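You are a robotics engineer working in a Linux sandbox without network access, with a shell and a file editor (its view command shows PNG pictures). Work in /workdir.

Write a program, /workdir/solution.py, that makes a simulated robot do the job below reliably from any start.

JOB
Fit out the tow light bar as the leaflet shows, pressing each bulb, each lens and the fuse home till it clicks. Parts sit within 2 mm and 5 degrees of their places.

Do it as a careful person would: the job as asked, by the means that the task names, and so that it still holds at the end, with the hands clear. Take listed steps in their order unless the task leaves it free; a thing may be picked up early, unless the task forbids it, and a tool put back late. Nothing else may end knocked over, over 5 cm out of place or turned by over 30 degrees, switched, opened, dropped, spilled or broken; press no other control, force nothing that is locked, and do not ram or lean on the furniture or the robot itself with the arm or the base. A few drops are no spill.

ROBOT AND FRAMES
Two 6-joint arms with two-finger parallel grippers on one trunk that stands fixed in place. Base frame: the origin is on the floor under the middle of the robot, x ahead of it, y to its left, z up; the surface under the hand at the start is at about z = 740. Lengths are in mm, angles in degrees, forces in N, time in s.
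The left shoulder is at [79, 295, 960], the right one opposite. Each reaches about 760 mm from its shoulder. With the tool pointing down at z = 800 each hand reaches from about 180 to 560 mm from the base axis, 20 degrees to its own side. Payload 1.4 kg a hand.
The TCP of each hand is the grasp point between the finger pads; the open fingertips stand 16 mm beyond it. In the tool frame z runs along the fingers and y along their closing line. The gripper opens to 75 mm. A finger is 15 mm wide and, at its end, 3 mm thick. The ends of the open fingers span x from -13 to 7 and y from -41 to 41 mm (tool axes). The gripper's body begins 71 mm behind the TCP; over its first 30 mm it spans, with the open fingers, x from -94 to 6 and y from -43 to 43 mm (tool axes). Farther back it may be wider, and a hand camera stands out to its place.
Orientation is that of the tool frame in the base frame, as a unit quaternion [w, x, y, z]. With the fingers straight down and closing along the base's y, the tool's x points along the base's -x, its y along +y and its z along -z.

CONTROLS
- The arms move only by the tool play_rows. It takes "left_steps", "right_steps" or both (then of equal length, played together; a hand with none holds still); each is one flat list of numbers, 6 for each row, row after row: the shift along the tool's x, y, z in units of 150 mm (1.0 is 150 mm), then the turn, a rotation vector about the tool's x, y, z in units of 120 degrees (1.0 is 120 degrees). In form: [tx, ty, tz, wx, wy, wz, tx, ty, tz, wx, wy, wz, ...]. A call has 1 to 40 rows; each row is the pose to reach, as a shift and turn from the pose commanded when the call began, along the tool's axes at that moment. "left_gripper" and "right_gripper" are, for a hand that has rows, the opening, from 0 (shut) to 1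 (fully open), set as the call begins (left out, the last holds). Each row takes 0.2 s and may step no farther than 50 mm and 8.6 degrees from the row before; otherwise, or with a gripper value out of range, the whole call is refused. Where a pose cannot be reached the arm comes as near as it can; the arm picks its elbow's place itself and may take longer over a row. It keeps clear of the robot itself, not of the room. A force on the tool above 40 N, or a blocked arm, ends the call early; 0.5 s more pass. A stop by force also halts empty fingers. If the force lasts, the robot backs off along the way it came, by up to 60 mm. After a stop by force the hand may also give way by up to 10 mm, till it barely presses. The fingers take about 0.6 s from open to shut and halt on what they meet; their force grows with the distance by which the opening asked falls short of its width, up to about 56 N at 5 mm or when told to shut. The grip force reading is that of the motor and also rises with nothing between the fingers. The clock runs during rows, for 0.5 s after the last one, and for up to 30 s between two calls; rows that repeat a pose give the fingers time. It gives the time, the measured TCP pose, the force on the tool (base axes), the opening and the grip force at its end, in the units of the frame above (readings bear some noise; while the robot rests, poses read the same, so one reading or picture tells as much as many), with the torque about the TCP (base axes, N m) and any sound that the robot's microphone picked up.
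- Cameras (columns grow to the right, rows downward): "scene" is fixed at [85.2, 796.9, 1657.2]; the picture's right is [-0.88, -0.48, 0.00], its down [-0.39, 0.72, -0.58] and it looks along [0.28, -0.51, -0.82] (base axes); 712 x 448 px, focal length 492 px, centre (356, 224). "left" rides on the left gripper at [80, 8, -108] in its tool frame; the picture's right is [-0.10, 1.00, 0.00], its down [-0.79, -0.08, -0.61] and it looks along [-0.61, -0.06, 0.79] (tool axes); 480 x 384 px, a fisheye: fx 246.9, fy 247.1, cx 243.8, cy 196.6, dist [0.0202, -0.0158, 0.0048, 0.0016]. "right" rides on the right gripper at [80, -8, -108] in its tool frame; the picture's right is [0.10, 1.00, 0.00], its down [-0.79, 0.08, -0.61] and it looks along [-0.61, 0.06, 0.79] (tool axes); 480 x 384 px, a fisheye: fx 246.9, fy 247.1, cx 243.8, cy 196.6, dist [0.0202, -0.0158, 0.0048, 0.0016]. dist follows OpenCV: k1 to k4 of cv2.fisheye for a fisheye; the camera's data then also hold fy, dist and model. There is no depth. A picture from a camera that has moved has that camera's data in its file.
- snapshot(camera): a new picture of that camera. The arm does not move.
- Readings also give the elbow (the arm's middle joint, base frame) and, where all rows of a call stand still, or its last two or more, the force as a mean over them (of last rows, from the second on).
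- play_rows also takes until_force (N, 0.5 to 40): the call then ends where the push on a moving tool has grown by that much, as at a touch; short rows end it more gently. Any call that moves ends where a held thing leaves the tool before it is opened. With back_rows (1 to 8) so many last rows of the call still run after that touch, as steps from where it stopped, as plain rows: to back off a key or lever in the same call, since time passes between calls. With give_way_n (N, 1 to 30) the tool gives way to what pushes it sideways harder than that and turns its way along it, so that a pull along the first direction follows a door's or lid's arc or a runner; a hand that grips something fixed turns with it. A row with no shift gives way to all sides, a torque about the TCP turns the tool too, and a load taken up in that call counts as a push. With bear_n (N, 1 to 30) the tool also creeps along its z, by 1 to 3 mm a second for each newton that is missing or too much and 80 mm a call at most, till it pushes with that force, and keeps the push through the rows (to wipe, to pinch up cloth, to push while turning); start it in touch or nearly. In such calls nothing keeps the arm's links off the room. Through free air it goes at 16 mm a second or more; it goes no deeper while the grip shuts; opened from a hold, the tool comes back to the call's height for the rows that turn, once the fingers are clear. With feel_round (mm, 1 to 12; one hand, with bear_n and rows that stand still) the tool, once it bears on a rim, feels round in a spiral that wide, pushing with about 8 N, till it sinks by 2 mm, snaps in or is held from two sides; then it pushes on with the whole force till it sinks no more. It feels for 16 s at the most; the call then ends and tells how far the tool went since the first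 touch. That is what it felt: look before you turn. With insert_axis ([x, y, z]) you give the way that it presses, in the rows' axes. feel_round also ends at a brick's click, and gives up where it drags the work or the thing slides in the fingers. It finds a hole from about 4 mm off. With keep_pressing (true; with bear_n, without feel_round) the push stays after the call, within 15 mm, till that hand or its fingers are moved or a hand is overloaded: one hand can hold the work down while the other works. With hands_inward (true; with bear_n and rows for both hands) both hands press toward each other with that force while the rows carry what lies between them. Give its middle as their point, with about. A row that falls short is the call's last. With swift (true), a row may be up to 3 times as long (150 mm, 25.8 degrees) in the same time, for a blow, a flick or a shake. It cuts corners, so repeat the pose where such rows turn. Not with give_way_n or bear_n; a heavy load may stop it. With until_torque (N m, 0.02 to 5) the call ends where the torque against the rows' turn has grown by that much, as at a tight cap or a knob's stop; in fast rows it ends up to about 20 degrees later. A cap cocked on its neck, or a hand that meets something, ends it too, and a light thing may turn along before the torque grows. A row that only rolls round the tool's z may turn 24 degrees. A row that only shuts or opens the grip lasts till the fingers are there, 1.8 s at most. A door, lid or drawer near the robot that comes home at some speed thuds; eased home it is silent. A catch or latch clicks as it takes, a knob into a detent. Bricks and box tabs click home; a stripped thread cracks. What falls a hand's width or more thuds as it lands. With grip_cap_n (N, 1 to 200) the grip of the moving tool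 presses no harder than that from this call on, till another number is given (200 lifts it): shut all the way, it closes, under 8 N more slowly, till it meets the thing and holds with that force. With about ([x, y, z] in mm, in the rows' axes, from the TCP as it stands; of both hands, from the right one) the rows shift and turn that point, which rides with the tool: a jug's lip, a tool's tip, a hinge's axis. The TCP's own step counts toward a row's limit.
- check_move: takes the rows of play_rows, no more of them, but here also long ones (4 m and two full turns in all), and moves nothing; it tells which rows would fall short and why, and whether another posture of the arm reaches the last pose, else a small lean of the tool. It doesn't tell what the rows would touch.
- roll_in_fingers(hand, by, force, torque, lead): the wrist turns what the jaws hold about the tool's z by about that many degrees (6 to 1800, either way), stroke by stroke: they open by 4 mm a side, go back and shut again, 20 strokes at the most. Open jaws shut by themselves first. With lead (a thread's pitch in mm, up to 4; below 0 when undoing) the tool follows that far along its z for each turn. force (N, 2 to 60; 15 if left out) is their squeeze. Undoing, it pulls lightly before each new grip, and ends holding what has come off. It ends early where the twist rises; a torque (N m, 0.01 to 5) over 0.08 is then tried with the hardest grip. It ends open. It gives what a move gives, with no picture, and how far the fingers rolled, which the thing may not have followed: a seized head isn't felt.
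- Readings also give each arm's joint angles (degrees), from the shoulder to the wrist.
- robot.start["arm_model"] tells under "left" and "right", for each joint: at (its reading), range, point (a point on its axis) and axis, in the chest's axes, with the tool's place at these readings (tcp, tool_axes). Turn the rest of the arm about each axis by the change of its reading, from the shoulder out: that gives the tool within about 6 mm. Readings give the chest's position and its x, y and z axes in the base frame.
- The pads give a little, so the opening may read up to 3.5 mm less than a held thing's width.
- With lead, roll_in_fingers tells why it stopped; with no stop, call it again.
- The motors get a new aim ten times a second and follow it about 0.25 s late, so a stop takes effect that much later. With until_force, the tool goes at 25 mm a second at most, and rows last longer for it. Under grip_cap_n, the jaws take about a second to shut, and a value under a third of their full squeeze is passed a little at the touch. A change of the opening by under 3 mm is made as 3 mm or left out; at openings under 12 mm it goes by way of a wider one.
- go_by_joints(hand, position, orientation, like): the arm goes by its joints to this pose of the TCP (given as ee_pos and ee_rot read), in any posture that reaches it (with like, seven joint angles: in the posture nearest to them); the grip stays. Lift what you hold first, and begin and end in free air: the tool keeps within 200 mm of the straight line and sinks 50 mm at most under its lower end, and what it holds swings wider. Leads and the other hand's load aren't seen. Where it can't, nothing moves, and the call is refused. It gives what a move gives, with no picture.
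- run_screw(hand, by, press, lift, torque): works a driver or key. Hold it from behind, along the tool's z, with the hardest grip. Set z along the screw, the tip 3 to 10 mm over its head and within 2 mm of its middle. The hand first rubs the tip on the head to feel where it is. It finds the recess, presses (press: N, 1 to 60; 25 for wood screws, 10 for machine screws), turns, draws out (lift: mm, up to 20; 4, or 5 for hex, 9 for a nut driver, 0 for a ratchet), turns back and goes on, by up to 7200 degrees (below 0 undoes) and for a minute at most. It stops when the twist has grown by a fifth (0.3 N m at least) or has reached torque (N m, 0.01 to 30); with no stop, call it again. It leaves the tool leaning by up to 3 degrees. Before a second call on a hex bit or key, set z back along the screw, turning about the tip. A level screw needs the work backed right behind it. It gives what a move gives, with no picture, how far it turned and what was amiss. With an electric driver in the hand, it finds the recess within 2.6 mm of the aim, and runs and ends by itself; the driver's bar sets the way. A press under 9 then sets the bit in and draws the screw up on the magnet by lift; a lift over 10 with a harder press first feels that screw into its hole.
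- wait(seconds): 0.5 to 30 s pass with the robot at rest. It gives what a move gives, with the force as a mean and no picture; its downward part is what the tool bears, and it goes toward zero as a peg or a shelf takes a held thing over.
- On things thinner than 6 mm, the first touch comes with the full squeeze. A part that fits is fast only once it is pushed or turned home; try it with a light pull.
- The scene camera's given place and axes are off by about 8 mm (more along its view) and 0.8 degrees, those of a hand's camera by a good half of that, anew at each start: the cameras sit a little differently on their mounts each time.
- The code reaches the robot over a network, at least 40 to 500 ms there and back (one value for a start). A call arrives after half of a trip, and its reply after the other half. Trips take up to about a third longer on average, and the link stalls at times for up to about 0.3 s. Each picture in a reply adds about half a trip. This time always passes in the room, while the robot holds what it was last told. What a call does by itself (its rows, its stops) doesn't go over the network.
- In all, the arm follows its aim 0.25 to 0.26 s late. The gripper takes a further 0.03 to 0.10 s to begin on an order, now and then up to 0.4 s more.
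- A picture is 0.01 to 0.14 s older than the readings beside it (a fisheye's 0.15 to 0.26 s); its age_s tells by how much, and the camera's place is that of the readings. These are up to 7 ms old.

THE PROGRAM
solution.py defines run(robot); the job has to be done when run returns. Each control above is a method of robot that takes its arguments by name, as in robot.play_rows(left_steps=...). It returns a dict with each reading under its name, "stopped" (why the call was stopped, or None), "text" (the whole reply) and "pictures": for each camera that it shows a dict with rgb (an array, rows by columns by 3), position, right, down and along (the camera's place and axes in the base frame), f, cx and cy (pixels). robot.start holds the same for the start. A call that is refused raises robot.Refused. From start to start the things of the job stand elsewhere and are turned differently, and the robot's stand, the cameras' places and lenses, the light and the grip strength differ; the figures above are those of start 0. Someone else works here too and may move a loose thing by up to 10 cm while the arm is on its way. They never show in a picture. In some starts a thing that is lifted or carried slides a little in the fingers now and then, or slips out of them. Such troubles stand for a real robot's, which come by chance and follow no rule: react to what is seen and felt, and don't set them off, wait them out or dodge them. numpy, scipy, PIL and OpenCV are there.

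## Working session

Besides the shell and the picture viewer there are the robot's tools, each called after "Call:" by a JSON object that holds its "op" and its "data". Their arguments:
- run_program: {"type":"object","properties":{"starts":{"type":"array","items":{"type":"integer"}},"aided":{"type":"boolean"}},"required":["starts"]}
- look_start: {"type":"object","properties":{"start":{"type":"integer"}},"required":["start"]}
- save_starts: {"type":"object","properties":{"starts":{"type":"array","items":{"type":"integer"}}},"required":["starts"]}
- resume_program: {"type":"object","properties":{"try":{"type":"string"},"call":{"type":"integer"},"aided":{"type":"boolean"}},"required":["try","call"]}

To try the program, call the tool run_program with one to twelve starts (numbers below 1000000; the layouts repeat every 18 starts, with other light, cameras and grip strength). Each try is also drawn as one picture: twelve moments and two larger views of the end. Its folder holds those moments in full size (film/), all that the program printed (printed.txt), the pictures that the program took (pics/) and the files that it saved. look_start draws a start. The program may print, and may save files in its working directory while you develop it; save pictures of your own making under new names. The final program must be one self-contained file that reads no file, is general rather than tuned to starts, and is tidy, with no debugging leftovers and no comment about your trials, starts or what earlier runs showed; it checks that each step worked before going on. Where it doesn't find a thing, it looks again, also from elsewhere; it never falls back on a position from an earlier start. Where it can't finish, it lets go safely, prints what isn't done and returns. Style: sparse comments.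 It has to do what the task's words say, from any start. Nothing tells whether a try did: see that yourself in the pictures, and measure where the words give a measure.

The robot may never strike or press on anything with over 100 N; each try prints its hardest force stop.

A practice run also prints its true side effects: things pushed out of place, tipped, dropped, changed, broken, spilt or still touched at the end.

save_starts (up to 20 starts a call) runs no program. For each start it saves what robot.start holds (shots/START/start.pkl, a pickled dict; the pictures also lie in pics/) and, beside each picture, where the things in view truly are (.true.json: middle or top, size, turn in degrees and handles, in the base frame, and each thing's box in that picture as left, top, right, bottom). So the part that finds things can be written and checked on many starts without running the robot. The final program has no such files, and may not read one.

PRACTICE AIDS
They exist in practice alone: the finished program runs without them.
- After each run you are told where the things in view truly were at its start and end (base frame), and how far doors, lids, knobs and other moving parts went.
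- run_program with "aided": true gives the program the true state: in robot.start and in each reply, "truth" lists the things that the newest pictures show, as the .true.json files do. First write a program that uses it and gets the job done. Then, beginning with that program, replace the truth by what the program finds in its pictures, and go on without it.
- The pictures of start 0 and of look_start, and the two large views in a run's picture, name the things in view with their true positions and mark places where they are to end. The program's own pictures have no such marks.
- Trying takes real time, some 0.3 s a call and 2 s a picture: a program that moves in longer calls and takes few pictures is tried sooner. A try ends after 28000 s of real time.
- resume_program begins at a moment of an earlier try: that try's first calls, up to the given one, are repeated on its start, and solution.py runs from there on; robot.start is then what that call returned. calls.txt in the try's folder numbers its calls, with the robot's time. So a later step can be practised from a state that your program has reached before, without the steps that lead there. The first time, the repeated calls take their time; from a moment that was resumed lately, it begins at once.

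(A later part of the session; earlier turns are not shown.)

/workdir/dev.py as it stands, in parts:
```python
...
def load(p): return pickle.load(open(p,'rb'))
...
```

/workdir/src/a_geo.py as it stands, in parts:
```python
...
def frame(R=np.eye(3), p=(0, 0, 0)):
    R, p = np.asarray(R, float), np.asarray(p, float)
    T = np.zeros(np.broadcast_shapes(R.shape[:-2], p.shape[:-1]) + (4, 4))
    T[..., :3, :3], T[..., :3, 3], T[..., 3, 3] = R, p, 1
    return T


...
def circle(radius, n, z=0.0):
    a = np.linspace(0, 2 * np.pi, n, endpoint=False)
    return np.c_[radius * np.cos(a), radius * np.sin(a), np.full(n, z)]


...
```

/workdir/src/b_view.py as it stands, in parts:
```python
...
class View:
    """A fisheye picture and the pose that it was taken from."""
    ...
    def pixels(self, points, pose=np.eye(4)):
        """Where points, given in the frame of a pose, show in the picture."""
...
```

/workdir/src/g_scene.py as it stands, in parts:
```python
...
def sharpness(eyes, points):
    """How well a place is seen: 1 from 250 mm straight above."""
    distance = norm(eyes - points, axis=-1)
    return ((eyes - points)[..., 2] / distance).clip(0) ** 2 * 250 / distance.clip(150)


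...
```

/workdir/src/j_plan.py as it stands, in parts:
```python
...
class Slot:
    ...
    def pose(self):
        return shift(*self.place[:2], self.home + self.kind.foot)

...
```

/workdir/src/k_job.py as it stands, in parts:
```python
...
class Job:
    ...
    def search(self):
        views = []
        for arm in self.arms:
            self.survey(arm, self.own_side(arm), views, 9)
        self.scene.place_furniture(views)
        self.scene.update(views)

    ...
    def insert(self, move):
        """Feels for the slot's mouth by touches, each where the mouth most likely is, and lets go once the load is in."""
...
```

```bash
cd /workdir; cat src/g_scene.py; cat src/i_survey.py
```

```text
# --------------------------------------------------------------- the scene

TABLE_X, TABLE_Y = (-395.0, 330.0), (-640.0, 600.0)
TABLE = Solid(np.eye(4), TABLE_X, TABLE_Y, (-50, 0))
CELL = 2.0
RACK, LEAFLET = ((-20, 20), (-152.5, 152.5)), ((0, 40), (-216, 216))
RACK_TOP, LEAFLET_LEAN = 19.0, 30 * DEG


def robot_body(base):
    """The robot's mounting plate and shoulders."""
    return [Solid(base, (-200, 165), (-445, 445), (845, 905))] + [
        Solid(base @ shift(60, y), *rod(75, 900, 1020)) for y in (-297, 297)]


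def table_grid(step, z):
    return np.stack(np.broadcast_arrays(np.arange(*TABLE_X, step)[:, None], np.arange(*TABLE_Y, step), z), -1)


def sharpness(eyes, points):
    """How well a place is seen: 1 from 250 mm straight above."""
    distance = norm(eyes - points, axis=-1)
    return ((eyes - points)[..., 2] / distance).clip(0) ** 2 * 250 / distance.clip(150)


def room(tools, balls, solids):
    """How near the balls come to any solid, for each pose of the tool."""
    points = apply(tools, balls[..., :3])
    radii = np.broadcast_to(balls[..., 3], points.shape[:-1])
    gaps = np.full(len(points), 60.0)
    for solid in solids:
        near = solid.distance(tools[:, :3, 3] - 100 * tools[:, :3, 2]) < 200
        gaps[near] = np.minimum(gaps[near], (solid.distance(points[near]) - radii[near]).min(axis=-1))
    return gaps


def plan_view(view, z):
    """The table from above as log colours over that of the wood, and where that is known."""
    pixels = view.pixels(table_grid(CELL, z))
    tone, known = np.log(view.colours(pixels).clip(0) + 12), view.is_free(pixels)
    wood = np.log(np.median(view.rgb[view.free > 0], axis=0) + 12) if view.free.any() else 0
    return tone - wood, known


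def peaks(score, least, apart):
    top = cv2.dilate(score, np.ones((2 * int(apart / CELL) + 1,) * 2))
    _, _, _, middles = cv2.connectedComponentsWithStats(((score == top) & (score > least)).astype(np.uint8))
    return middles[1:, ::-1].round().astype(int)


def ring_contrast(plan, known, radius):
    grey, total = (plan @ COOL).astype(np.float32), 0
    for way in circle(1 / CELL, 24)[:, :2]:
        inner, outer = (tuple(-np.round(way * r).astype(int)) for r in (radius - 1, radius + 3))
        step = (np.roll(grey, inner, (0, 1)) - np.roll(grey, outer, (0, 1))).clip(-0.1, 0.2)
        total = total + step * np.roll(known, outer, (0, 1)) / (24 * 0.2)
    return total


def fit_part(kind, views, pose, reaches, freedom=12.0):
    sigma = [freedom, freedom, 1.0, kind.wobble, kind.wobble, 0.4 if kind.sideways else 0.001]
    return Fit(views, pose, kind.outline, sigma, reaches, 6.0)


def is_overturned(view, place):
    """Whether a cup shows its even, matt underside rather than its patchy mirror."""
    rings = (circle(7, 32, 17), np.vstack([circle(radius, 32, 17) for radius in (13, 15.5, 18)]))
    hole, face = (np.log(view.colours(view.pixels(ring + place * (1, 1, 0))).clip(0) + 12) @ COOL for ring in rings)
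    dark, bright = np.percentile(face, (10, 90))
    return dark - np.median(hole) > bright - dark - 0.3


def spot_parts(view, kinds):
    """Guesses at the parts that a view of the bare table shows."""
    level = 15.0
    plan, known = plan_view(view, level)
    grid = table_grid(CELL, level)
    known &= sharpness(view.pose[:3, 3], grid) > 0.12
    for kind in kinds:
        if kind.tint is None:
            spots = peaks(ring_contrast(plan, known, kind.width / 2), 0.35, 16)
        else:
            patches = cv2.morphologyEx(np.uint8(plan @ kind.tint > 0.65), cv2.MORPH_CLOSE, np.ones((3, 3))) * known
            radii = CELL * cv2.distanceTransform(patches, cv2.DIST_L2, 5)
            spots = [spot for spot in peaks(radii, kind.blob[0], 12) if radii[tuple(spot)] < kind.blob[1]]
        for spot in spots:
            x, y, _ = view.on_level(view.pixels(grid[tuple(spot)]), kind.rest + kind.sheen)
            yaws = np.arange(0, 360, 45) * DEG if kind.sideways else [0]
            fit = max((fit_part(kind, [view], kind.resting(x, y, yaw), (7, 4, 2.5, 2)) for yaw in yaws),
                      key=lambda fit: fit.hits)
            if fit.share > 0.25:
                yield Part(kind, fit.pose)


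def match_board(evidence, extents, margin, yaws):
    """Where a rectangle fits best on a plan of evidence for it."""
    span = np.arange(-250, 251, CELL)
    cells = np.stack(np.broadcast_arrays(span[:, None], span, 0), -1)
    best = (-np.inf, None)
    for yaw in yaws:
        inside = Solid(spin(yaw), *extents, (-99, 99)).distance(cells)
        behind = (cells @ spin(yaw)[:3, 0] > extents[0][1]) & (margin > 20)
        kernel = (inside < 0) - 1.0 * ((inside >= 0) & (inside < margin) & ~behind)
        score = cv2.filter2D(evidence, -1, kernel, borderType=cv2.BORDER_CONSTANT)
        at = np.unravel_index(np.argmax(score), score.shape)
        best = max(best, (score[at] / np.sum(inside < 0), shift(*table_grid(CELL, 0)[at]) @ spin(yaw)), key=lambda b: b[0])
    return best[1] if best[0] > 0.35 else None


class Scene:
    def __init__(self, robot_base):
        self.robot_base = robot_base
        self.rack = self.leaflet = None
        self.loose, self.fitted = [], []
        self.kinds = list(KINDS)    # those looked for

    def expect_fallen(self, kind):
        self.kinds += [other for other in FALLEN if other.upright is kind.upright and other not in self.kinds]

    def furniture(self):
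        here = np.eye(4)
        solids = [Solid(here, BAR_X, BAR_Y, (0, BAR_TOP), 6),
                  Solid(shift(*HOLDER[:2]), (-7.5, 7.5), (-17.5, 17.5), (0, HOLDER[2]))] + robot_body(self.robot_base)
        solids += [Solid(shift(y=y), (-66, 55), (-15, 15), (0, 13)) for y in (190, -230)]
        for socket in SOCKETS:
            solids += [Solid(shift(*socket), *rod(31, 0, RING_Z + 3)), Solid(shift(*socket), *rod(9.6, 0, SOCKET_TOP))]
        if self.rack is not None:
            solids.append(Solid(self.rack, *RACK, (0, RACK_TOP)))
        if self.leaflet is not None:
            solids.append(Solid(self.leaflet @ frame(rot([0, LEAFLET_LEAN, 0])), (-4, 180), (-220, 220), (-4, 305)))
        return solids

    def obstacles(self, but=None):
        unknown = [Solid(np.eye(4), (80, 400), (-450, 450), (0, 270))] if self.leaflet is None else []
        return self.furniture() + unknown + self.parts(but)

    def parts(self, but=None):
        return [solid for part in self.loose + self.fitted if part is not but for solid in part.solids()]

    def bare(self, view):
        """The view with only those pixels left that would show the bare table."""
        rows, columns = np.indices(view.free.shape)[:, ::2, ::2]
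        ground = view.on_level(np.stack([columns, rows], -1) + 0.5, 0)
        keep = TABLE.distance(ground) < 0.1
        for solid in self.furniture() + [solid for part in self.fitted for solid in part.solids()]:
            keep[keep] = ~solid.hides(view.pose[:3, 3], ground[keep], 1.5)
        view = copy.copy(view)
        view.free = view.free & keep.repeat(2, axis=0).repeat(2, axis=1)
        return view

    def place_furniture(self, views):
        known, self.rack, self.leaflet = (self.rack, self.leaflet), None, None
        tan = pale = weight = 0
        for view in map(self.bare, views):
            (high, shown), (low, _) = plan_view(view, RACK_TOP), plan_view(view, 0)
            trust = shown * sharpness(view.pose[:3, 3], table_grid(CELL, 0)) ** 2
            tan = tan + trust * ((high[..., 0] > 0.3) & (np.abs(high[..., 2] - high[..., 0]) < 0.3))
            pale = pale + trust * (low[..., 2] > 0.65)
            weight = weight + trust
        behind = table_grid(CELL, 0)[..., 0] > BAR_X[1]
        found = (match_board(tan / (weight + 1e-3), RACK, 8, np.arange(-30, 30.1, 1) * DEG),
                 match_board(pale / (weight + 1e-3) * behind, LEAFLET, 25, np.arange(-30, 30.1, 1.5) * DEG))
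        self.rack, self.leaflet = (old if new is None else new for old, new in zip(known, found))

    def shown(self, view, part):
        """The share of a part's outline that stands out against the bare table."""
        edges = apply(part.pose, part.kind.outline(view, part.pose)[:, :3])
        shown = view.is_free(view.pixels(edges))
        for other in self.loose:
            if other.belief > 1 and 30 < norm(other.place - part.place) < 150:
                for solid in other.solids():
                    shown &= ~solid.hides(view.pose[:3, 3], edges)
        return shown.mean()

    def update(self, views):
        """Adds what the views show, and weighs each loose part by how well its outline fits."""
        views = [self.bare(view) for view in views]
        spotted = [list(spot_parts(view, self.kinds)) for view in views]
        for guess in itertools.chain(*spotted):
            if not any(part.is_like(guess) for part in self.loose):
                self.loose.append(copy.copy(guess))
        for part in self.loose:
            belief, part.clarity = min(part.belief, 1.5), 0.0
            for view, guesses in zip(views, spotted):
                sharp = min(sharpness(view.pose[:3, 3], part.place), 0.8)
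                shown = self.shown(view, part) if sharp > 0.1 and not part.on_bar else 0
                if shown > 0.3:
                    starts = [part.pose] + [guess.pose for guess in guesses if part.is_like(guess)]
                    fit = max((fit_part(part.kind, [view], start, (5, 3, 2, 2), 4.0) for start in starts),
                              key=lambda fit: fit.hits)
                    if CUP_OVERTURNED in self.kinds and part.kind in (CUP, CUP_OVERTURNED) and shown > 0.7:
                        fit.share *= is_overturned(view, fit.pose[:3, 3]) == (part.kind is CUP_OVERTURNED)
                    belief += 6 * (fit.share / shown - 0.38) * shown * min(sharp / 0.3, 1)
                    if fit.share / shown > 0.4 and fit.share * sharp > max(part.clarity, 0.1):
                        part.clarity, part.pose = fit.share * sharp, fit.pose
            part.belief = belief
        parts, self.loose = self.loose, []
        for part in sorted(parts, key=lambda part: -part.belief):
            if part.belief > 0.3 and not any(part.overlaps(other) for other in self.loose):
                self.loose.append(part)


def route(arm, scene, goal, opening):
    """Joint waypoints to the goal, drawing the arm in and up as far as is needed."""
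    solids, balls = scene.obstacles() + [TABLE], arm.balls(opening)
    for share in (0, 0.2, 0.4, 0.7, 1):
        stops = [arm.q] + [q + share * (tucked(q[0]) - q) for q in (arm.q, goal)] + [goal]
        path = np.vstack([np.linspace(a, b, n) for a, b, n in zip(stops, stops[1:], (10, 50, 10))])
        gaps = np.minimum(room(arm.model.tool(path), balls, solids), room(arm.aim_at(path), balls, robot_body(np.eye(4))))
        if gaps.min() >= min(25, gaps[0] - 4, gaps[-1] - 4):
            break
    return stops[1:] if share else [goal]


class Lookouts:
    """Safe postures to take pictures from."""

    def __init__(self, arm, scene, random):
        low, high = (-70, 200, -110, -100, -35), (95, 640, 110, 100, 40)
        swivel, reach, height, turn, tilt = random.uniform(low, high, (4000, 5)).T
        swivel = arm.outward * swivel * DEG
        places = np.c_[reach * np.cos(swivel), reach * np.sin(swivel), height]
        q = joints_for(frame(tool_axes(swivel + turn * DEG, tilt * DEG), places))
        q = q[(joint_room(q) > 8 * DEG) & (np.abs(q[:, 4]) < 30 * DEG)]
        tools = arm.model.tool(q)
        safe = room(tools, arm.balls(FULL_OPENING), scene.obstacles()) > 45
        self.q = q[safe & (tools[:, 1, 3] > TABLE_Y[0]) & (tools[:, 1, 3] < TABLE_Y[1])]
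        self.cameras = arm.model.tool(self.q) @ arm.model.mount()
        self.solids = scene.furniture() + [solid for part in scene.fitted for solid in part.solids()]
        self.lens = View(arm.robot.start["pictures"][arm.side], arm.model.mount())
        cover_hand(self.lens, np.eye(4), FULL_OPENING)
        self.lens.free = cv2.erode(self.lens.free, np.ones((41, 41)), borderValue=0)

    def sight(self, points, cameras, solids=()):
        """How well each camera shows each point."""
        eyes = cameras[:, None, :3, 3]
        shown = self.lens.is_free(self.lens.pixels(apply(inv(cameras), points), self.lens.pose))
        for solid in solids:
            near = solid.distance(points) < 130
            shown[:, near] &= ~solid.hides(eyes, points[near])
        return shown * sharpness(eyes, points)

    def for_bar(self, known):
        """A posture that shows much of the bar and differs from the known ones."""
        worth = self.sight(BAR_CREASES[::7, :3], self.cameras).clip(0, 1.2).sum(axis=1)
        novelty = np.min([norm((self.q - q) * (2, 1.5, 1, 1, 1.5, 0.6), axis=1) for q in known], axis=0)
        return self.q[np.argmax(np.minimum(worth, (0.55 if len(known) > 1 else 0.9) * worth.max()) * novelty)]

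    def covering(self, points, views, most):
        """Postures that, with the views at hand, show each point about twice."""
        need = np.full(len(points), 1.2)
        for view in views:
            need -= self.sight(points, view.pose[None], self.solids)[0].clip(0, 0.6)
        gains, chosen = self.sight(points, self.cameras, self.solids).clip(0, 0.6), []
        for _ in range(most):
            worth = np.minimum(gains, need.clip(0)).sum(axis=1)
            best = np.argmax(worth)
            if worth[best] < 0.015 * len(points):
                break
            chosen.append(self.q[best])
            need = need - gains[best]
            gains[norm(self.cameras[:, :3, 3] - self.cameras[best, :3, 3], axis=1) < 80] = 0
        return sorted(chosen, key=lambda q: q[0])
```

```bash
cd /workdir; cat runs/037_start511/pics/1604_right.json; cat src/b_view.py; cat t23.py; cat x11.py; cat build.py; cat devtail.py 2>/dev/null || ls
```

```text
{"position": [464.8, -172.0, 1011.7], "right": [-0.7993, -0.6002, 0.03], "down": [-0.5423, 0.742, 0.3942], "along": [-0.2588, 0.2988, -0.9186], "f": 246.9, "cx": 243.8, "cy": 196.6, "fy": 247.1, "dist": [0.0202, -0.0158, 0.0048, 0.0016], "model": "fisheye", "age_s": 0.163}

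# ------------------------------------------------------------------ vision

GREY = np.array([0.4, 0.45, 0.15])
COOL = np.array([0.0, 0.3, 0.7])


class View:
    """A fisheye picture and the pose that it was taken from."""

    def __init__(self, picture, pose):
        self.rgb = cv2.GaussianBlur(picture["rgb"].astype(np.float32), (0, 0), 0.6)
        self.focal = np.array([picture["f"], picture["fy"]])
        self.centre = np.array([picture["cx"], picture["cy"]])
        self.dist = np.r_[np.asarray(picture["dist"])[::-1], 1.0]
        self.pose = pose
        rows, columns = np.indices(self.rgb.shape[:2])
        self.free = (np.hypot(columns - self.centre[0], rows - self.centre[1]) < 262).astype(np.uint8)

    def pixels(self, points, pose=np.eye(4)):
        """Where points, given in the frame of a pose, show in the picture."""
        T = inv(self.pose) @ pose
        local = points @ T[:3, :3].T + T[:3, 3]
        off = norm(local[..., :2], axis=-1) + 1e-9
        angle = np.arctan2(off, local[..., 2])
        scale = angle * np.polyval(self.dist, angle ** 2) / off
        return local[..., :2] * scale[..., None] * self.focal + self.centre

    def rays(self, pixels):
        flat = (pixels - self.centre) / self.focal
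        bent = norm(flat, axis=-1, keepdims=True) + 1e-9
        angle = bent
        for _ in range(4):
            angle = bent / np.polyval(self.dist, angle ** 2)
        return np.concatenate([flat / bent * np.sin(angle), np.cos(angle)], -1) @ self.pose[:3, :3].T

    def on_level(self, pixels, z):
        rays, eye = self.rays(pixels), self.pose[:3, 3]
        return eye + rays * (z - eye[2]) / np.minimum(rays[..., 2:], -1e-3)

    def eye(self, pose):
        return (inv(pose) @ self.pose[:, 3])[:3]

    def colours(self, pixels):
        return sample(self.rgb, pixels, cv2.INTER_CUBIC)

    def is_free(self, pixels):
        return sample(self.free, pixels, cv2.INTER_NEAREST) > 0

    def cover(self, points, pose, margin):
        """Marks the convex outline of something in the foreground as hiding what is behind."""
        hull = cv2.convexHull(self.pixels(points, pose).round().astype(np.int32))
        cv2.fillConvexPoly(self.free, hull, 0)
        cv2.polylines(self.free, [hull], True, 0, 2 * margin + 1)


def sample(image, pixels, method):
    grid = pixels.reshape(-1, pixels.shape[-2] if pixels.ndim > 2 else 1, 2).astype(np.float32)
    if not grid.size:
        return np.zeros(pixels.shape[:-1] + image.shape[2:])
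    return cv2.remap(image, grid, None, method).reshape(pixels.shape[:-1] + image.shape[2:])


# An edge sample is a row: its point, the direction across it, and the mix of
# red, green and blue that rises in that direction.

def creases(points, tangents, mix, radius=0.0, face=(0, 0, 0)):
    extra = np.r_[mix, radius, face]
    return np.c_[points, tangents, np.tile(extra, (len(points), 1))]


def straight(a, b, n, mix, **more):
    a, b = np.array(a, float), np.array(b, float)
    points = a + (b - a) * (np.arange(n)[:, None] + 0.5) / n
    return creases(points, np.tile(unit(b - a), (n, 1)), mix, **more)


def round_crease(centre, radius, n, mix, sense=1, bead=0.0):
    ring = circle(1.0, n)
    return creases(centre + radius * ring, sense * np.cross(UP, ring), mix, bead)


def seen_from(eye, table):
    """Edge samples of creases and round beads."""
    points, face = table[:, :3], table[:, 10:13]
    across = unit(np.cross(points - eye, table[:, 3:6]))
    facing = dot(unit(eye - points), face) >= 0.1 * norm(face, axis=1)
    return np.c_[points + across * table[:, 9:10], across, table[:, 6:9]][facing]


def silhouette(eye, points, mix, spacing=2.0):
    """Edge samples round the outline of a convex body."""
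    ahead = unit(points.mean(axis=0) - eye)
    across = np.linalg.svd(ahead[None])[2][1:]
    flat = (points - eye) @ across.T / ((points - eye) @ ahead)[:, None]
    hull = points[cv2.convexHull(1000 * flat.astype(np.float32), returnPoints=False).ravel()]
    steps = np.roll(hull, -1, axis=0) - hull
    lengths = norm(np.cross(steps, ahead), axis=1)
    ends = np.cumsum(lengths)
    at = np.arange(spacing / 2, ends[-1], spacing)
    side = np.searchsorted(ends, at)
    found = hull[side] + steps[side] * (1 - (ends[side] - at) / lengths[side])[:, None]
    out = unit(np.cross(found - eye, steps[side]))
    out *= np.sign(dot(out, found - points.mean(axis=0)))[:, None]
    return np.c_[found, out, np.tile(mix, (len(found), 1))]


def find_edges(view, pose, edges, reach, least):
    """Offsets in pixels to the real edges, their slopes by the pose, and which were found."""
    points, across = edges[:, :3], edges[:, 3:6]
    size = norm(points - view.eye(pose), axis=1, keepdims=True) / view.focal[0]
    steps = np.arange(-reach - 1, reach + 1.01, 0.5)
    lines = view.pixels(points[:, None] + (across * size)[:, None] * steps[:, None], pose)
    profile = dot(view.colours(lines), edges[:, None, 6:9])
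    rise, steps = profile[:, 2:] - profile[:, :-2], steps[1:-1]
    best = np.argmax((rise * (1 - 0.3 * np.abs(steps) / reach))[:, 1:-1], axis=1) + 1
    each = np.arange(len(edges))
    before, peak, after = rise[each, best - 1], rise[each, best], rise[each, best + 1]
    offset = steps[best] + 0.25 * (after - before) / np.maximum(2 * peak - before - after, 1e-3)
    found = (peak > least) & (peak >= np.maximum(before, after)) & view.is_free(lines[each, best + 1])
    return np.where(found, offset, 0), np.c_[across, np.cross(points, across)] / size, found


class Fit:
    """Moves a pose till its outline lies on the edges in the views; sigma is its freedom along the outer axes."""

    def __init__(self, views, pose, outline, sigma, reaches, least=8.0):
        start, axes = pose, np.kron(np.eye(2), pose[:3, :3])
        prior = axes.T @ np.diag(1 / np.square(sigma)) @ axes
        for reach in reaches:
            parts = [find_edges(view, pose, outline(view, pose), reach, least) for view in views]
            offset, slope, found = (np.concatenate(part) for part in zip(*parts))
            offset, slope = offset[found], slope[found]
            drift, step = untwist(inv(start) @ pose), np.zeros(6)
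            for scale in np.geomspace(reach / 2, 0.25 + reach / 12, 5):
                weight = 1 / (1 + ((offset - slope @ step) / scale) ** 2) / (0.5 + reach / 4) ** 2
                self.information = slope.T @ (slope * weight[:, None])
                step = np.linalg.solve(self.information + prior, slope.T @ (weight * offset) - prior @ drift)
            pose = pose @ twist(step)
        self.pose = pose
        self.hits = int(np.sum(np.abs(offset - slope @ step) < 0.7))
        self.share = self.hits / max(len(found), 1)


def match(view, pose, edges, sigmas, random):
    """A score, and the likeliest pose near a given one by edges of any colour.

    The first sigma is the usual error along the outer axes; the others are believed if the picture is clear.
    """
    edges = edges[view.is_free(view.pixels(edges[:, :3], pose))]
    pixel = edges[:, 3:6] * norm(edges[:, :3] - view.eye(pose), axis=1, keepdims=True) / view.focal[0]
    origin, results = shift(*pose[:3, 3]), [(-np.inf, pose)]
    for sigma in sigmas if len(edges) > 10 else ():
        mean, spread = np.zeros(6), np.diag(np.square(sigma))
        for span in (1.2, 0.8, 0.6, 0.6, 0.6):
            trials = random.multivariate_normal(mean, spread, 800)
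            poses = origin @ twist(trials) @ inv(origin) @ pose
            outer, inner = (view.colours(view.pixels(apply(poses, edges[:, :3] + way * pixel))) for way in (span, -span))
            contrast = norm(outer - inner, axis=-1) / span
            strength = np.mean(contrast / (contrast + 30), axis=-1)
            score = 100 * strength - 3 * np.log1p(np.sum((trials / sigmas[0]) ** 2, axis=1) / 4)
            best = np.argsort(-score)[:30]
            mean, spread = trials[best].mean(axis=0), 2 * np.cov(trials[best].T)
        results.append((score[best[0]], origin @ twist(mean) @ inv(origin) @ pose))
    return max(results, key=lambda result: result[0])
from dev import *
def setup(run):
    S=load(f'runs/{run}/states.pkl'); st=S[sorted(S)[68]]; arms=[]
    for side in('left','right'):
        a=Arm.__new__(Arm);a.side=side;a.load=None;m=ArmModel.__new__(ArmModel);d=st[side]
        m.base,m.values,m.guess=d['base'],d['values'],d['guess'];m.given_mount=inv(twist(m.values[18:]))@d['mount'];a.model=m;arms.append(a)
    st=S[sorted(S)[75]]
    sc=Scene(st['base']);sc.rack,sc.leaflet=st['rack'],st['leaflet']
    return arms,sc
for run in sys.argv[1:]:
    arms,sc=setup(run);pl=Planner(arms,sc,np.random.default_rng(0));slots=leaflet_steps()[0][4:]
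    sh=apply(sc.robot_base,np.array([[79,295,0.]]))[0]
    print(run,sh,arms[0].model.placed()[:3,3])
    for r in (660,675,686,700,715,725,735,745):
        a=20*DEG;p=Part(CUP,CUP.resting(sh[0]+r*np.cos(a),sh[1]+r*np.sin(a)));sc.loose=[p]
        t=time.time();g=pl.goals(CUP,slots)
        f,s=pl.forwarding(p,slots,*g),pl.shifting([p],slots,g);t1=time.time();d=pl.dragging(p)
        tool=p.pose@d.grip if d.part else np.eye(4)
        print(r,pl.is_far(p),f'fwd {f.cost:.0f} shift {s.cost:.0f} drag {d.cost:.0f}',round(t1-t,1),round(time.time()-t1,1),'tilt',round(np.arccos(-tool[2,2])/DEG),'yz',tool[2,1].round(2),d.part and (d.goal-p.pose)[:2,3], d.part and d.arm.model.joints(tool)/DEG)
# experiment (resumed): a cup sits cocked on socket 5
_init0 = Job.__init__
def init0(self, robot):
    robot.start["pictures"] = {side: robot.robot.snapshot(camera=side)["pictures"][side] for side in ("left", "right")}
    _init0(self, robot)
Job.__init__ = init0
_begin = Job.begin
def begin(self):
    _begin(self)
    self.steps = [self.steps[0][4:]]
    self.planner.rescuing = lambda steps: Move(np.inf)
    note("FIN", self.finish(self.steps[0][0], self.arms[0]))
    return True
Job.begin = begin
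"""python build.py [tail.py]: concatenates src (+ an experiment tail) + dev logging; 'final' leaves logging out."""
import glob,sys,re
a=sys.argv[1:]
files=sorted(glob.glob('/workdir/src/[a-z]_*.py'))
s=''.join(open(f).read() for f in files)
if a!=['final']:
    for t in a: s+='\n\n'+open(t).read()
    s+=open('/workdir/devtail.py').read()
else:
    s=s.replace('def note(*words):\n    pass\n\n\n','')
    s=re.sub(r'(?m)^ *note\(.*\n','',s)
    assert 'note(' not in s
open('/workdir/solution.py','w').write(s)
compile(s,'solution.py','exec');print(len(s.splitlines()),'lines')


import pickle, traceback
np.set_printoptions(linewidth=200, suppress=True, precision=1)
class Logged:
    def __init__(s, robot):
        s.robot, s.start, s.Refused, s.log = robot, robot.start, robot.Refused, []
    def __getattr__(s, name):
        def call(**kw):
            if JOBS:
                job = JOBS[0]
                STATES[len(s.log)] = dict(loose=[(p.kind.name, p.pose.copy()) for p in job.scene.loose], base=job.scene.robot_base, rack=job.scene.rack, leaflet=job.scene.leaflet,
                    **{a.side: dict(pose=a.pose, aim=a.aim.copy(), q=a.q, fix=a.fix.copy(), mount=a.model.mount(), base=a.model.base, values=a.model.values.copy(), guess=a.model.guess.copy(), load=a.load and (a.load.kind.name, a.load.pose.copy())) for a in job.arms})
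            try:
                r = getattr(s.robot, name)(**kw)
            except s.Refused as e:
                s.log.append((name, kw, {'refused': str(e)}))
                raise
            s.log.append((name, kw, r))
            return r
        return call
def fmt(w):
    if isinstance(w, (float, np.floating)): return f'{w:.2f}'
    if isinstance(w, (np.ndarray, list)): return '[' + ' '.join(f'{x:.1f}' for x in np.ravel(w)) + ']'
    return str(w)
LINES = []
def note(*words):
    LINES.append(f'{len(ROBOT.log)} ' + ' '.join(map(fmt, words)))
JOBS, STATES = [], {}
_init = Job.__init__
def init(self, robot):
    _init(self, robot); JOBS.append(self)
Job.__init__ = init
_run = run
NOTES = {}
def run(robot):
    global ROBOT
    robot = ROBOT = Logged(robot)
    try:
        _run(robot)
    except Exception:
        print(traceback.format_exc()[-1500:])
    finally:
        pickle.dump((robot.start, robot.log), open('calls.pkl', 'wb'))
        open('log.txt', 'w').write('\n'.join(LINES) + '\n')
        pickle.dump(NOTES, open('notes.pkl', 'wb'))
        pickle.dump(STATES, open('states.pkl', 'wb'))
def report(trouble):
    note("TROUBLE", trouble)
```

```bash
cd /workdir; cat src/f_parts.py; cat src/h_arm.py
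```

```text
# --------------------------------------------------------------- the parts

class Solid:
    """A prism with round corners, given by its extents in the frame of a pose."""

    def __init__(self, pose, xs, ys, zs, radius=0.0):
        low, high = np.array([xs, ys, zs], float).T
        self.into, self.half, self.radius = inv(pose @ shift(*(low + high) / 2)), (high - low) / 2, radius

    def local(self, points):
        return points @ self.into[:3, :3].T + self.into[:3, 3]

    def distance(self, points):
        x, y, z = np.moveaxis(np.abs(self.local(points)) - self.half + (self.radius, self.radius, 0), -1, 0)
        side = np.hypot(np.maximum(x, 0), np.maximum(y, 0)) + np.minimum(np.maximum(x, y), 0) - self.radius
        return np.hypot(np.maximum(side, 0), np.maximum(z, 0)) + np.minimum(np.maximum(side, z), 0)

    def hides(self, eye, points, margin=0.0):
        start = self.local(eye)
        way = self.local(points) - start + 1e-9
        middle, half = -start / way, (self.half + margin - 0.2 * self.radius) / np.abs(way)
        return (middle - half).max(axis=-1).clip(0) < (middle + half).min(axis=-1).clip(None, 1)


def rod(radius, low, high):
    return (-radius, radius), (-radius, radius), (low, high), radius


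def lathe(*profile):
    return np.vstack([circle(radius, 40, z) for radius, z in profile])


@dataclass
class Pinch:
    """Ways to take a part as it lies that will do to move it across the table."""

    along: float            # the middle of the pinch on the part's axis
    width: float
    headings: tuple = tuple(range(0, 180, 15))
    breadth: float = 0.0    # how much a skew widens it
    slopes: tuple = (0,)
    shorts: tuple = (0,)    # how far short of the middle the fingers may stay
    tilts: tuple = tuple(range(-44, 53, 8))


@dataclass(eq=False)
class Kind:
    """A kind of part in one attitude on the table. Its z points up once it is fitted."""

    name: str
    pieces: list            # convex point sets, the colour mix that rises outward, the heights that show
    bodies: list
    tint: tuple             # the mix of log colours that tells it from the wood
    blob: tuple             # least and most radius of that colour from above
    pinches: list           # the first is the one square to its axis
    foot: float             # how far its lower end is under the origin
    rest: float             # height of the origin on the table
    pad: tuple              # where the pinch sits between the fingers
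    squeeze: float
    lean: float = 20 * DEG  # the tool's best angle to its axis
    lying: float = 0.0
    spins: int = 24
    skew: float = 0.01      # how freely it turns between the pads, other than round their line
    wobble: float = 0.01    # how far it may tilt as it rests
    sheen: float = 3.0      # how far above the origin its colour shows
    close_up: list = None
    righted: "Kind" = None  # if it has fallen over, what a quarter turn makes of it

    @property
    def upright(self):
        return self.righted.upright if self.righted else self

    @property
    def sideways(self):
        return np.sin(self.lying) > 0.5

    @property
    def width(self):
        return self.pinches[0].width

    @property
    def shapes(self):
        return [points for points, _, _ in self.pieces]

    @property
    def hull(self):
        return np.vstack(self.shapes + [circle(body[3], 40, body[2][0]) for body in self.bodies if len(body) > 3])

    @property
    def top(self):
        return max(body[2][1] for body in self.bodies)

    @property
    def slack(self):
        """How it may sit in the fingers, by the axes of SIGHT: as usual, after sliding, and when taken askew."""
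        skew = self.skew
        slack = np.array([(1, 0.3, 1, skew, 0.025, skew), (4, 0.3, 4, skew, 0.1, skew),
                          (1.5, 0.3, 1.5, 6 * skew, 0.025, 6 * skew)])
        if self.sideways:   # the picture of a slim part tells little of its depth and pitch
            slack[:, 2:5] = 0.05, 0.002, 0.002
        return slack

    def resting(self, x, y, yaw=0.0):
        return shift(x, y, self.rest) @ spin(yaw) @ frame(rot([0, self.lying, 0]))

    def righting(self):
        """Its pose just over the table, a quarter turn nearer to upright."""
        turned = frame(rot([0, self.lying - 88 * DEG, 0]))
        return shift(z=1.5 - apply(turned, self.hull)[:, 2].min()) @ turned

    def outline(self, view, pose):
        rows = []
        for points, mix, (low, high) in self.pieces:
            edges = silhouette(view.eye(pose), points, mix, 1.5)
            rows.append(edges[(edges[:, 2] > low) & (edges[:, 2] < high)])
        return np.vstack(rows)

    def details(self, view, pose):
        """The edges that show from close by, against any background."""
        return np.vstack([silhouette(view.eye(pose), points, GREY, 1.5) for points in self.close_up or self.shapes])


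def lens(name, mix, tint):
    dome = lathe((25.6, -16), (25.6, 5.7), (24.1, 14.8), (20.5, 25.5), (14.9, 34.3), (8.5, 39.2))
    return Kind(name, [(dome, mix, WHOLE)], [rod(25.6, -16, 18), rod(22, 18, 32), rod(15, 32, 41)], tint, (11, 40),
                [Pinch(0, 51, shorts=(0, 8))], foot=16.0, rest=16.0, pad=(0, 0, 9.5), squeeze=30)


def fallen(righted, lying, rest, pinch, **more):
    return replace(righted, righted=righted, lying=lying * DEG, lean=(lying - 38) * DEG, rest=rest, pinches=[pinch],
                   spins=24 if lying == 180 else 2, **more)


def fallen_lens(kind):
    on_side = fallen(kind, 105, 26.7, Pinch(-3, 51, (-10, 0, 10), 20), pad=(0, 0, 5))
    return on_side, fallen(on_side, 180, 41.0, Pinch(-3, 51), wobble=0.15)


WHOLE = (-np.inf, np.inf)
PALE = (0, 0, 1)
WHITE = lens("white lens", -COOL, PALE)
RED = lens("red lens", (-0.6, 0.6, 0), (1, -1, 0))
AMBER = lens("amber lens", (-0.5, 0, 0.5), (0, 1, -1))
CUP = Kind("cup", [(lathe((21.9, 3)), -COOL, WHOLE)], [rod(21.9, -14, 3)], None, None,
           [Pinch(0, 43, shorts=(0, 7)), Pinch(3, 43, shorts=(0, 6), tilts=(52, 55))],
           foot=14.0, rest=14.0, pad=(0, 0, 8), squeeze=30,
           close_up=[lathe((21.7, 3)), lathe((20.1, 3)), lathe((21.6, 3), (21.6, -14))])
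CUP_WALL = lathe((21.7, 3), (21.7, -14))    # on its edge, all but the top of it mirrors the wood
CUP_ON_EDGE = fallen(CUP, 90, 21.9, Pinch(-5.5, 43, (-10, 0, 10), 17), tint=PALE, blob=(4, 20), sheen=18,
                     pieces=[(CUP_WALL[CUP_WALL[:, 0] < -14], -COOL, WHOLE)])
CUP_OVERTURNED = fallen(CUP_ON_EDGE, 180, 3.0, Pinch(-5.5, 43, shorts=(0, 7)), tint=None, sheen=3,
                        pieces=[(lathe((21.9, -14)), -COOL, WHOLE)])
BULB = Kind("bulb", [(lathe((6, -16.5), (10.9, -7.5), (12.5, -1.5), (12.3, 3.5), (10.8, 8.5), (8, 12.5), (1.5, 14.8)),
                      -COOL, (-15, np.inf)),
                     (lathe((6.4, -30.5), (6.6, -16.5)), (-0.3, -0.7, 0.7), (-np.inf, -17.5))],
            [rod(12.5, -9, 9), rod(8, -30.5, 15)], PALE, (5, 18),
            [Pinch(0, 25, range(-45, 46, 15), slopes=range(-30, 31, 15), shorts=(-4, 0, 4)),
             Pinch(-8, 46, (75, 90, 105), shorts=(-4, 0, 4))],
            foot=30.5, rest=12.5, pad=(-1, 0, 5), squeeze=35, lean=45 * DEG, lying=79 * DEG, skew=0.035,
            close_up=[lathe((6.6, -15), (7.4, -13), (8.3, -11), (9.4, -9), (10.6, -7), (11.6, -4.8), (12.2, -2), (12.25, 2),
                            (12.05, 6), (11.5, 8), (10.6, 10), (9.1, 12), (5.5, 14.4), (1.5, 15.4)),
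                      lathe((6.9, -30.5), (6.9, -15))])
FUSE = Kind("fuse", [(corners((-4.1, 4.1), (-14.4, 14.4), (-10.7, 10.7)), (1, -1, 0), WHOLE)]
            + [(corners((-0.3, 0.3), (4.4 * side, 12.5 * side), (-23.3, -10.7)), -COOL, (-np.inf, -13.5))
               for side in (1, -1)],
            [((-4.1, 4.1), (-14.4, 14.4), (-23.3, 10.7))], (-1, 1, 0), (4, 20),
            [Pinch(0, 29, (-24, -12, 0, 12, 24), 21, shorts=(-5, 0, 5)), Pinch(-6.3, 34, (78, 90, 102), 29, shorts=(-7, 7))],
            foot=23.3, rest=4.4, pad=(-2, 0, 11), squeeze=35, lean=55 * DEG, lying=90 * DEG, spins=2)
FUSE_ON_EDGE = fallen(FUSE, 90, 14.4, Pinch(0, 8.2, (-10, 0, 10), 21), pad=(0, 0, 7), blob=(2, 20),
                      pieces=[(points[:, [1, 0, 2]], mix, heights) for points, mix, heights in FUSE.pieces],
                      bodies=[((-14.4, 14.4), (-4.1, 4.1), (-23.3, 10.7))])
FUSE_ON_HEAD = fallen(FUSE_ON_EDGE, 90, 10.7, Pinch(0, 8.2, (-10, 0, 10), 29),
                      pieces=[(corners((-10.7, 10.7), (-4.1, 4.1), (-14.4, 14.4)), (1, -1, 0), WHOLE)],
                      bodies=[((-23.3, 10.7), (-4.1, 4.1), (-14.4, 14.4))])
KINDS = CUP, BULB, WHITE, RED, AMBER, FUSE
STANDING = FUSE_ON_EDGE, FUSE_ON_HEAD
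FALLEN = (CUP_ON_EDGE, CUP_OVERTURNED, *fallen_lens(WHITE), *fallen_lens(RED), *fallen_lens(AMBER), *STANDING)


@dataclass(eq=False)
class Part:
    kind: Kind
    pose: np.ndarray
    belief: float = 0.0
    clarity: float = 0.0    # how well the latest views showed its pose

    @property
    def place(self):
        return self.pose[:3, 3]

    @property
    def yaw(self):
        return np.arctan2(-self.pose[0, 1], self.pose[1, 1])

    @property
    def on_bar(self):
        return self.place[2] > BAR_TOP + 8

    def solids(self):
        return [Solid(self.pose, *body) for body in self.kind.bodies]

    def is_like(self, other):
        turned = self.kind.sideways and abs(wrap(self.yaw - other.yaw)) > 25 * DEG
        return self.kind is other.kind and norm(self.place - other.place) < 7 and not turned

    def overlaps(self, other):
        return norm((self.place - other.place)[:2]) < max(0.4 * (self.kind.width + other.kind.width), 20)


# ------------------------------------------------------------------ motion

class Trouble(Exception):
    """A step did not go as planned."""


def between(a, b, stride=46.0, turn=8.2 * DEG, least=0):
    """Poses on the straight way from a to b, without a."""
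    gap = untwist(inv(a) @ b)
    n = int(max(norm(gap[:3]) / stride, norm(gap[3:]) / turn, least)) + 1
    return list(a @ twist(np.outer(np.arange(1, n + 1) / n, gap)))


def allowed(q):
    return np.clip(q, JOINT_LOW, JOINT_HIGH)


class Arm:
    ROW_UNITS = np.repeat([150, 120 * DEG], 3)

    def __init__(self, robot, side):
        self.robot, self.side = robot, side
        self.outward = 1 if side == "left" else -1
        self.model = ArmModel(robot.start, side)
        self.reading = robot.start
        self.aim = read_pose(robot.start, side)
        self.adrift = False     # after a stop, the aim is only roughly known till the hand is in free air
        self.fix = np.eye(4)
        self.load = None        # the part in the fingers, posed in the tool's frame
        self.clicks = 0

    @property
    def q(self):
        return joints_for(inv(self.model.base) @ read_pose(self.reading, self.side))

    @property
    def aim_q(self):
        return joints_for(inv(self.model.base) @ self.aim)

    @property
    def pose(self):
        return self.fix @ self.model.tool(self.q)

    @property
    def opening(self):
        return self.reading[self.side + "_grip_width"]

    @property
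    def force(self):
        return np.array(self.reading[self.side + "_ft_force"])

    @property
    def foot(self):
        return (self.pose @ self.load.pose @ (0, 0, -self.load.kind.foot, 1))[:3]

    def balls(self, opening):
        balls = hand_balls(opening, self.model.mount())
        if self.load is None:
            return balls
        points = apply(self.load.pose, self.load.kind.hull[::5])
        points = np.broadcast_to(np.c_[points, np.zeros(len(points))], balls.shape[:-2] + (len(points), 4))
        return np.concatenate([balls, points], axis=-2)

    def aim_at(self, q):
        return self.model.base @ chain(q)[0]

    def joints(self, pose):
        return self.model.joints(inv(self.fix) @ pose)

    def call(self, name, **arguments):
        try:
            reply = getattr(self.robot, name)(**arguments)
        except self.robot.Refused as refusal:
            raise Trouble(f"{self.side} arm: {refusal}")
        self.clicks += bool(re.search("heard.*(snap|click)", reply["text"]))
        return reply

    def play(self, aims, opening=None, **options):
        """Plays poses, given in the robot's own frame, as rows."""
        if opening is not None:
            options[self.side + "_gripper"] = float(np.clip(opening / FULL_OPENING, 0, 1))
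        aims = [step for a, b in zip([self.aim] + aims, aims) for step in between(a, b)]
        for first in range(0, len(aims), 20):
            batch = np.array(aims[first:first + 20])
            rows = untwist(inv(self.aim) @ batch) / self.ROW_UNITS
            self.reading = self.call("play_rows", **{self.side + "_steps": rows.ravel().tolist()}, **options)
            self.aim = batch[-1]
            short = re.search(".*out of reach.*", self.reading["text"])
            if self.reading["stopped"] or short:
                self.aim, self.adrift = read_pose(self.reading, self.side), True
                raise Trouble(f"{self.side} arm: {self.reading['stopped'] or short[0]}")

    def move(self, q, stride, rests=1, **options):
        """Takes the aim straight to where these joints would put it."""
        aim, swing = self.aim_at(allowed(q)), np.abs(allowed(q) - self.aim_q).max()
        self.play(between(self.aim, aim, stride, stride * DEG / 3, 2 * swing / DEG / stride) + [aim] * rests, **options)

    def reach(self, pose, stride, carry=np.inf, **options):
        """Moves straight by what the tool lacks of the pose, so that its lag is made up for, as far as carry."""
        lag = norm((self.aim - read_pose(self.reading, self.side))[:3, 3])
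        self.move(self.joints(pose) + (self.aim_q - self.q) * min(1, carry / (lag + 1e-6)), stride, **options)

    def glide(self, pose, stride=12.0, carry=8.0, **options):
        self.reach(pose, stride, carry, **options)
        if norm(self.pose[:3, 3] - pose[:3, 3]) > 14:
            self.relax()
            raise Trouble(f"{self.side} arm: held back")

    def rise(self, height):
        """Straight up, at first only so far that nothing is torn if the hand is caught."""
        start = self.pose
        self.glide(shift(z=22) @ start, 6.0, 0.0)
        self.glide(shift(z=height) @ start)

    def relax(self):
        self.move(self.q, 12.0)

    def settle(self, pose, within, tries=4):
        for _ in range(tries):
            gap = untwist(inv(self.pose) @ pose)
            there = norm((pose - self.pose)[:3, 3] * (1, 1, 0.5)) < within and norm(gap[3:]) < 0.8 * DEG
            if there or self.force[2] > 7:
                break
            self.glide(self.pose @ twist(0.8 * gap))

    def give(self, q, point):
        """How far the soft joints give for each newton of an upward push at a point."""
        return self.model.jacobian(q, point)[2] / JOINT_STIFFNESS

    def press(self, pose, point, force, stride=6.0):
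        """Aims past a pose by as much as it takes to push straight down at a point with this force."""
        q = self.joints(pose)
        self.move(q - force * self.give(q, point), stride, rests=2)

    def follow(self, waypoints, **options):
        """Goes through joint readings, evenly in the joints."""
        lag = untwist(inv(self.aim) @ read_pose(self.reading, self.side))
        if self.adrift or norm(lag[:3]) > 8 or norm(lag[3:]) > 3 * DEG:
            self.aim, self.adrift = read_pose(self.reading, self.side), False
        self.fix = np.eye(4)
        aims, q = [], self.aim_q
        for goal in allowed(waypoints):
            way = np.linspace(q, goal, 200)
            fine = self.aim_at(way)
            steps, swings = untwist(inv(fine[:-1]) @ fine[1:]), np.abs(way[1] - q)
            lengths = np.max([norm(steps[:, :3], axis=1) / 35, norm(steps[:, 3:], axis=1) / (7 * DEG),
                              6 * swings[2] / np.maximum(-way[1:, 2], 6 * DEG)], axis=0)
            rows = np.r_[0, np.cumsum(lengths.clip(swings.max() / (8 * DEG)))]
            aims += list(fine[np.searchsorted(rows, np.linspace(0, rows[-1], int(rows[-1]) + 2)[1:] - 1e-9)])
            q = goal
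        self.play(aims + aims[-1:] * 2, **options)

    def grip(self, opening, rows=4, **options):
        self.play([self.aim] * rows, opening, **options)

    def snapshot(self):
        return self.call("snapshot", camera=self.side)["pictures"][self.side]

    def look(self):
        view = View(self.snapshot(), self.pose @ self.model.mount())
        view.arm, view.q = self, self.q
        cover_hand(view, self.pose, self.opening)
        return view
```

```bash
cd /workdir; cat dev.py; cat > /tmp/p511.py <<'E'
import sys; sys.path.insert(0,'/workdir')
from dev import *
import glob, json, re
P=np.array([179,-6,763.])
out=[]
for f in sorted(glob.glob('runs/037_start511/pics/*.json'), key=lambda f:int(re.search(r'/(\d+)_[a-z]+\.json',f)[1])):
    n=int(re.search(r'/(\d+)_[a-z]+\.json',f)[1])
    if n<780 or 'scene' in f: continue
    d=json.load(open(f)); R=np.array([d['right'],d['down'],d['along']]).T
    im=cv2.imread(f.replace('.json','.png')); d['rgb']=im[...,::-1]
    v=View(d,frame(R,d['position'])); px=v.pixels(P)
    s=sharpness(v.pose[:3,3],P)
    if 0<px[0]<480 and 0<px[1]<384 and s>0.05:
        out.append((s,n,f,px))
print(len(out))
out.sort(key=lambda o:-o[0])
ims=[]
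for s,n,f,px in out[:24:2]:
    im=cv2.imread(f.replace('.json','.png')); cv2.circle(im,tuple(px.astype(int)),40,(0,255,0),1); cv2.putText(im,f'{f.split("/")[-1]} {s:.2f}',(5,20),0,0.7,(0,255,255),2); ims.append(im)
while len(ims)%4: ims.append(np.zeros_like(ims[0]))
cv2.imwrite('/tmp/s511.png',np.vstack([np.hstack(ims[i:i+4]) for i in range(0,len(ims),4)]))
print([(n,round(s,2)) for s,n,_,_ in out[:40]])
E
python /tmp/p511.py; grep -n -i "left the tool" -r runs/037_start511/calls.txt | head; wc -l runs/037_start511/calls.txt; sed -n 735,760p runs/037_start511/calls.txt | tr '\n' ';'
```

```text
import glob,pickle,time,sys
from tools import *
for f in sorted(glob.glob('/workdir/src/[a-y]_*.py')): exec(compile(open(f).read(),f,'exec'))
np.set_printoptions(linewidth=220,suppress=True,precision=2)
def load(p): return pickle.load(open(p,'rb'))
def canvas(v,s=2): 
    return cv2.resize(v.rgb[...,::-1].clip(0,255).astype(np.uint8),None,fx=s,fy=s,interpolation=cv2.INTER_CUBIC)
def dots(im,u,c,s=2,r=1):
    for p in u:
        if np.all(np.abs(p)<2000): cv2.circle(im,(int((p[0]+.5)*s*16-8),int((p[1]+.5)*s*16-8)),int(r*16),c,-1,cv2.LINE_AA,4)
def ortho(v,o,eu,ev,us,vs,res=.25,step=10,T=np.eye(4)):
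    U,Vv=np.meshgrid(np.arange(us[0],us[1],res),np.arange(vs[0],vs[1],res))
    P=np.array(o,float)+U[...,None]*np.array(eu)+Vv[...,None]*np.array(ev)
    im=(255*(v.colours(v.pixels(P,T)).clip(0,255)/255)**.7).astype(np.uint8)[...,::-1].copy();ov=im.copy()
    for u in range(-500,500,step):
        x=int(round((u-us[0])/res));y=int(round((u-vs[0])/res))
        if 0<=x<im.shape[1]: cv2.line(ov,(x,0),(x,im.shape[0]),(0,255,255),1);cv2.putText(im,str(u),(x+2,12),0,.35,(255,255,0))
        if 0<=y<im.shape[0]: cv2.line(ov,(0,y),(im.shape[1],y),(0,255,255),1);cv2.putText(im,str(u),(2,y-2),0,.35,(255,255,0))
    return cv2.addWeighted(im,.8,ov,.2,0)
def survey(run):
    N=load(f'runs/{run}/notes.pkl');V=[]
    for side,q,pic,tool,mount in N['views']:
        v=View(pic,tool@mount);cover_hand(v,tool,75);v.side=side;v.picture=pic;V.append(v)
    return N,V
def mosaic(V,z=0,res=1.,xs=(-520,420),ys=(-700,700)):
    X,Y=np.meshgrid(np.arange(xs[1],xs[0],-res),np.arange(ys[1],ys[0],-res),indexing='ij');P=np.stack([X,Y,0*X+z],-1)
    best=np.zeros(X.shape);im=np.zeros(X.shape+(3,))
    for v in V:
        u=v.pixels(P);d=v.pose[:3,3]-P;w=v.is_free(u)*d[...,2]**2/norm(d,axis=-1)**3
        m=w>best;im[m]=v.colours(u)[m];best=np.maximum(best,w)
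    im=im.clip(0,255).astype(np.uint8)[...,::-1].copy()
    for x in range(-500,500,100):
        r=int((xs[1]-x)/res);cv2.line(im,(0,r),(12,r),(0,255,255));cv2.putText(im,str(x),(14,r+4),0,.4,(0,255,255))
    for y in range(-700,700,100):
        c=int((ys[1]-y)/res);cv2.line(im,(c,0),(c,12),(0,255,255));cv2.putText(im,str(y),(c-12,24),0,.4,(0,255,255))
    return im
def true_parts(run,N):
    S=load(f'runs/{run}/calls.pkl')[0];out=[]
    for t in S['truth']:
        k={'reflector':'cup','push-in':'bulb','amber':'amber lens','red':'red lens','white':'white lens','green':'fuse'}.get(t['name'].split()[0])
        if k: out.append((k,apply(N['base'],np.array([t['centre']]))[0],t['yaw'],t['tilt']))
    return out
RUNS=sorted([p.split('/')[-2] for p in glob.glob('/workdir/runs/01[4-6]_*/notes.pkl')],key=lambda r:int(r.split('start')[1]))
def model(d):
    m=ArmModel.__new__(ArmModel);m.__dict__.update(d);return m
def robot_base(N):
    ms=[model(d) for d in N['models'].values()]
    return shift(*np.mean([(m.tool(q)-m.base@chain(q)[0])[:3,3] for m in ms for q,_,_ in m.sightings],axis=0))
COL={'cup':(255,255,0),'bulb':(255,0,255),'white lens':(255,0,0),'red lens':(0,255,0),'amber lens':(0,0,255),'fuse':(0,255,255)}
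184
[(1116, np.float64(0.63)), (944, np.float64(0.6)), (855, np.float64(0.56)), (1201, np.float64(0.55)), (1472, np.float64(0.55)), (892, np.float64(0.53)), (1030, np.float64(0.51)), (1477, np.float64(0.48)), (1256, np.float64(0.48)), (1205, np.float64(0.47)), (1086, np.float64(0.46)), (1343, np.float64(0.46)), (1390, np.float64(0.45)), (1305, np.float64(0.43)), (1349, np.float64(0.43)), (1296, np.float64(0.4)), (1602, np.float64(0.39)), (1084, np.float64(0.38)), (1032, np.float64(0.38)), (1194, np.float64(0.37)), (1383, np.float64(0.37)), (898, np.float64(0.37)), (1436, np.float64(0.37)), (1564, np.float64(0.36)), (1488, np.float64(0.35)), (1118, np.float64(0.33)), (1557, np.float64(0.32)), (979, np.float64(0.31)), (902, np.float64(0.3)), (1242, np.float64(0.3)), (1572, np.float64(0.3)), (1025, np.float64(0.29)), (1431, np.float64(0.29)), (1568, np.float64(0.29)), (1196, np.float64(0.28)), (1076, np.float64(0.28)), (986, np.float64(0.28)), (1566, np.float64(0.28)), (946, np.float64(0.28)), (1198, np.float64(0.28))]
1531 runs/037_start511/calls.txt
735 1536.4 s play_rows;736 1539.1 s play_rows;737 1539.5 s snapshot;738 1541.2 s play_rows;739 1542.5 s play_rows;740 1544.9 s play_rows;741 1546.2 s play_rows;742 1547.5 s play_rows;743 1548.7 s play_rows;744 1550.0 s play_rows;745 1551.7 s play_rows;746 1553.1 s play_rows;747 1554.8 s play_rows;748 1556.5 s play_rows;749 1557.9 s play_rows;750 1559.2 s play_rows;751 1561.0 s play_rows;752 1562.9 s play_rows;753 1564.8 s play_rows;754 1567.0 s play_rows;755 1567.4 s snapshot;756 1569.8 s play_rows;757 1571.0 s play_rows;758 1573.5 s play_rows;759 1575.6 s play_rows;760 1577.4 s play_rows;
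```

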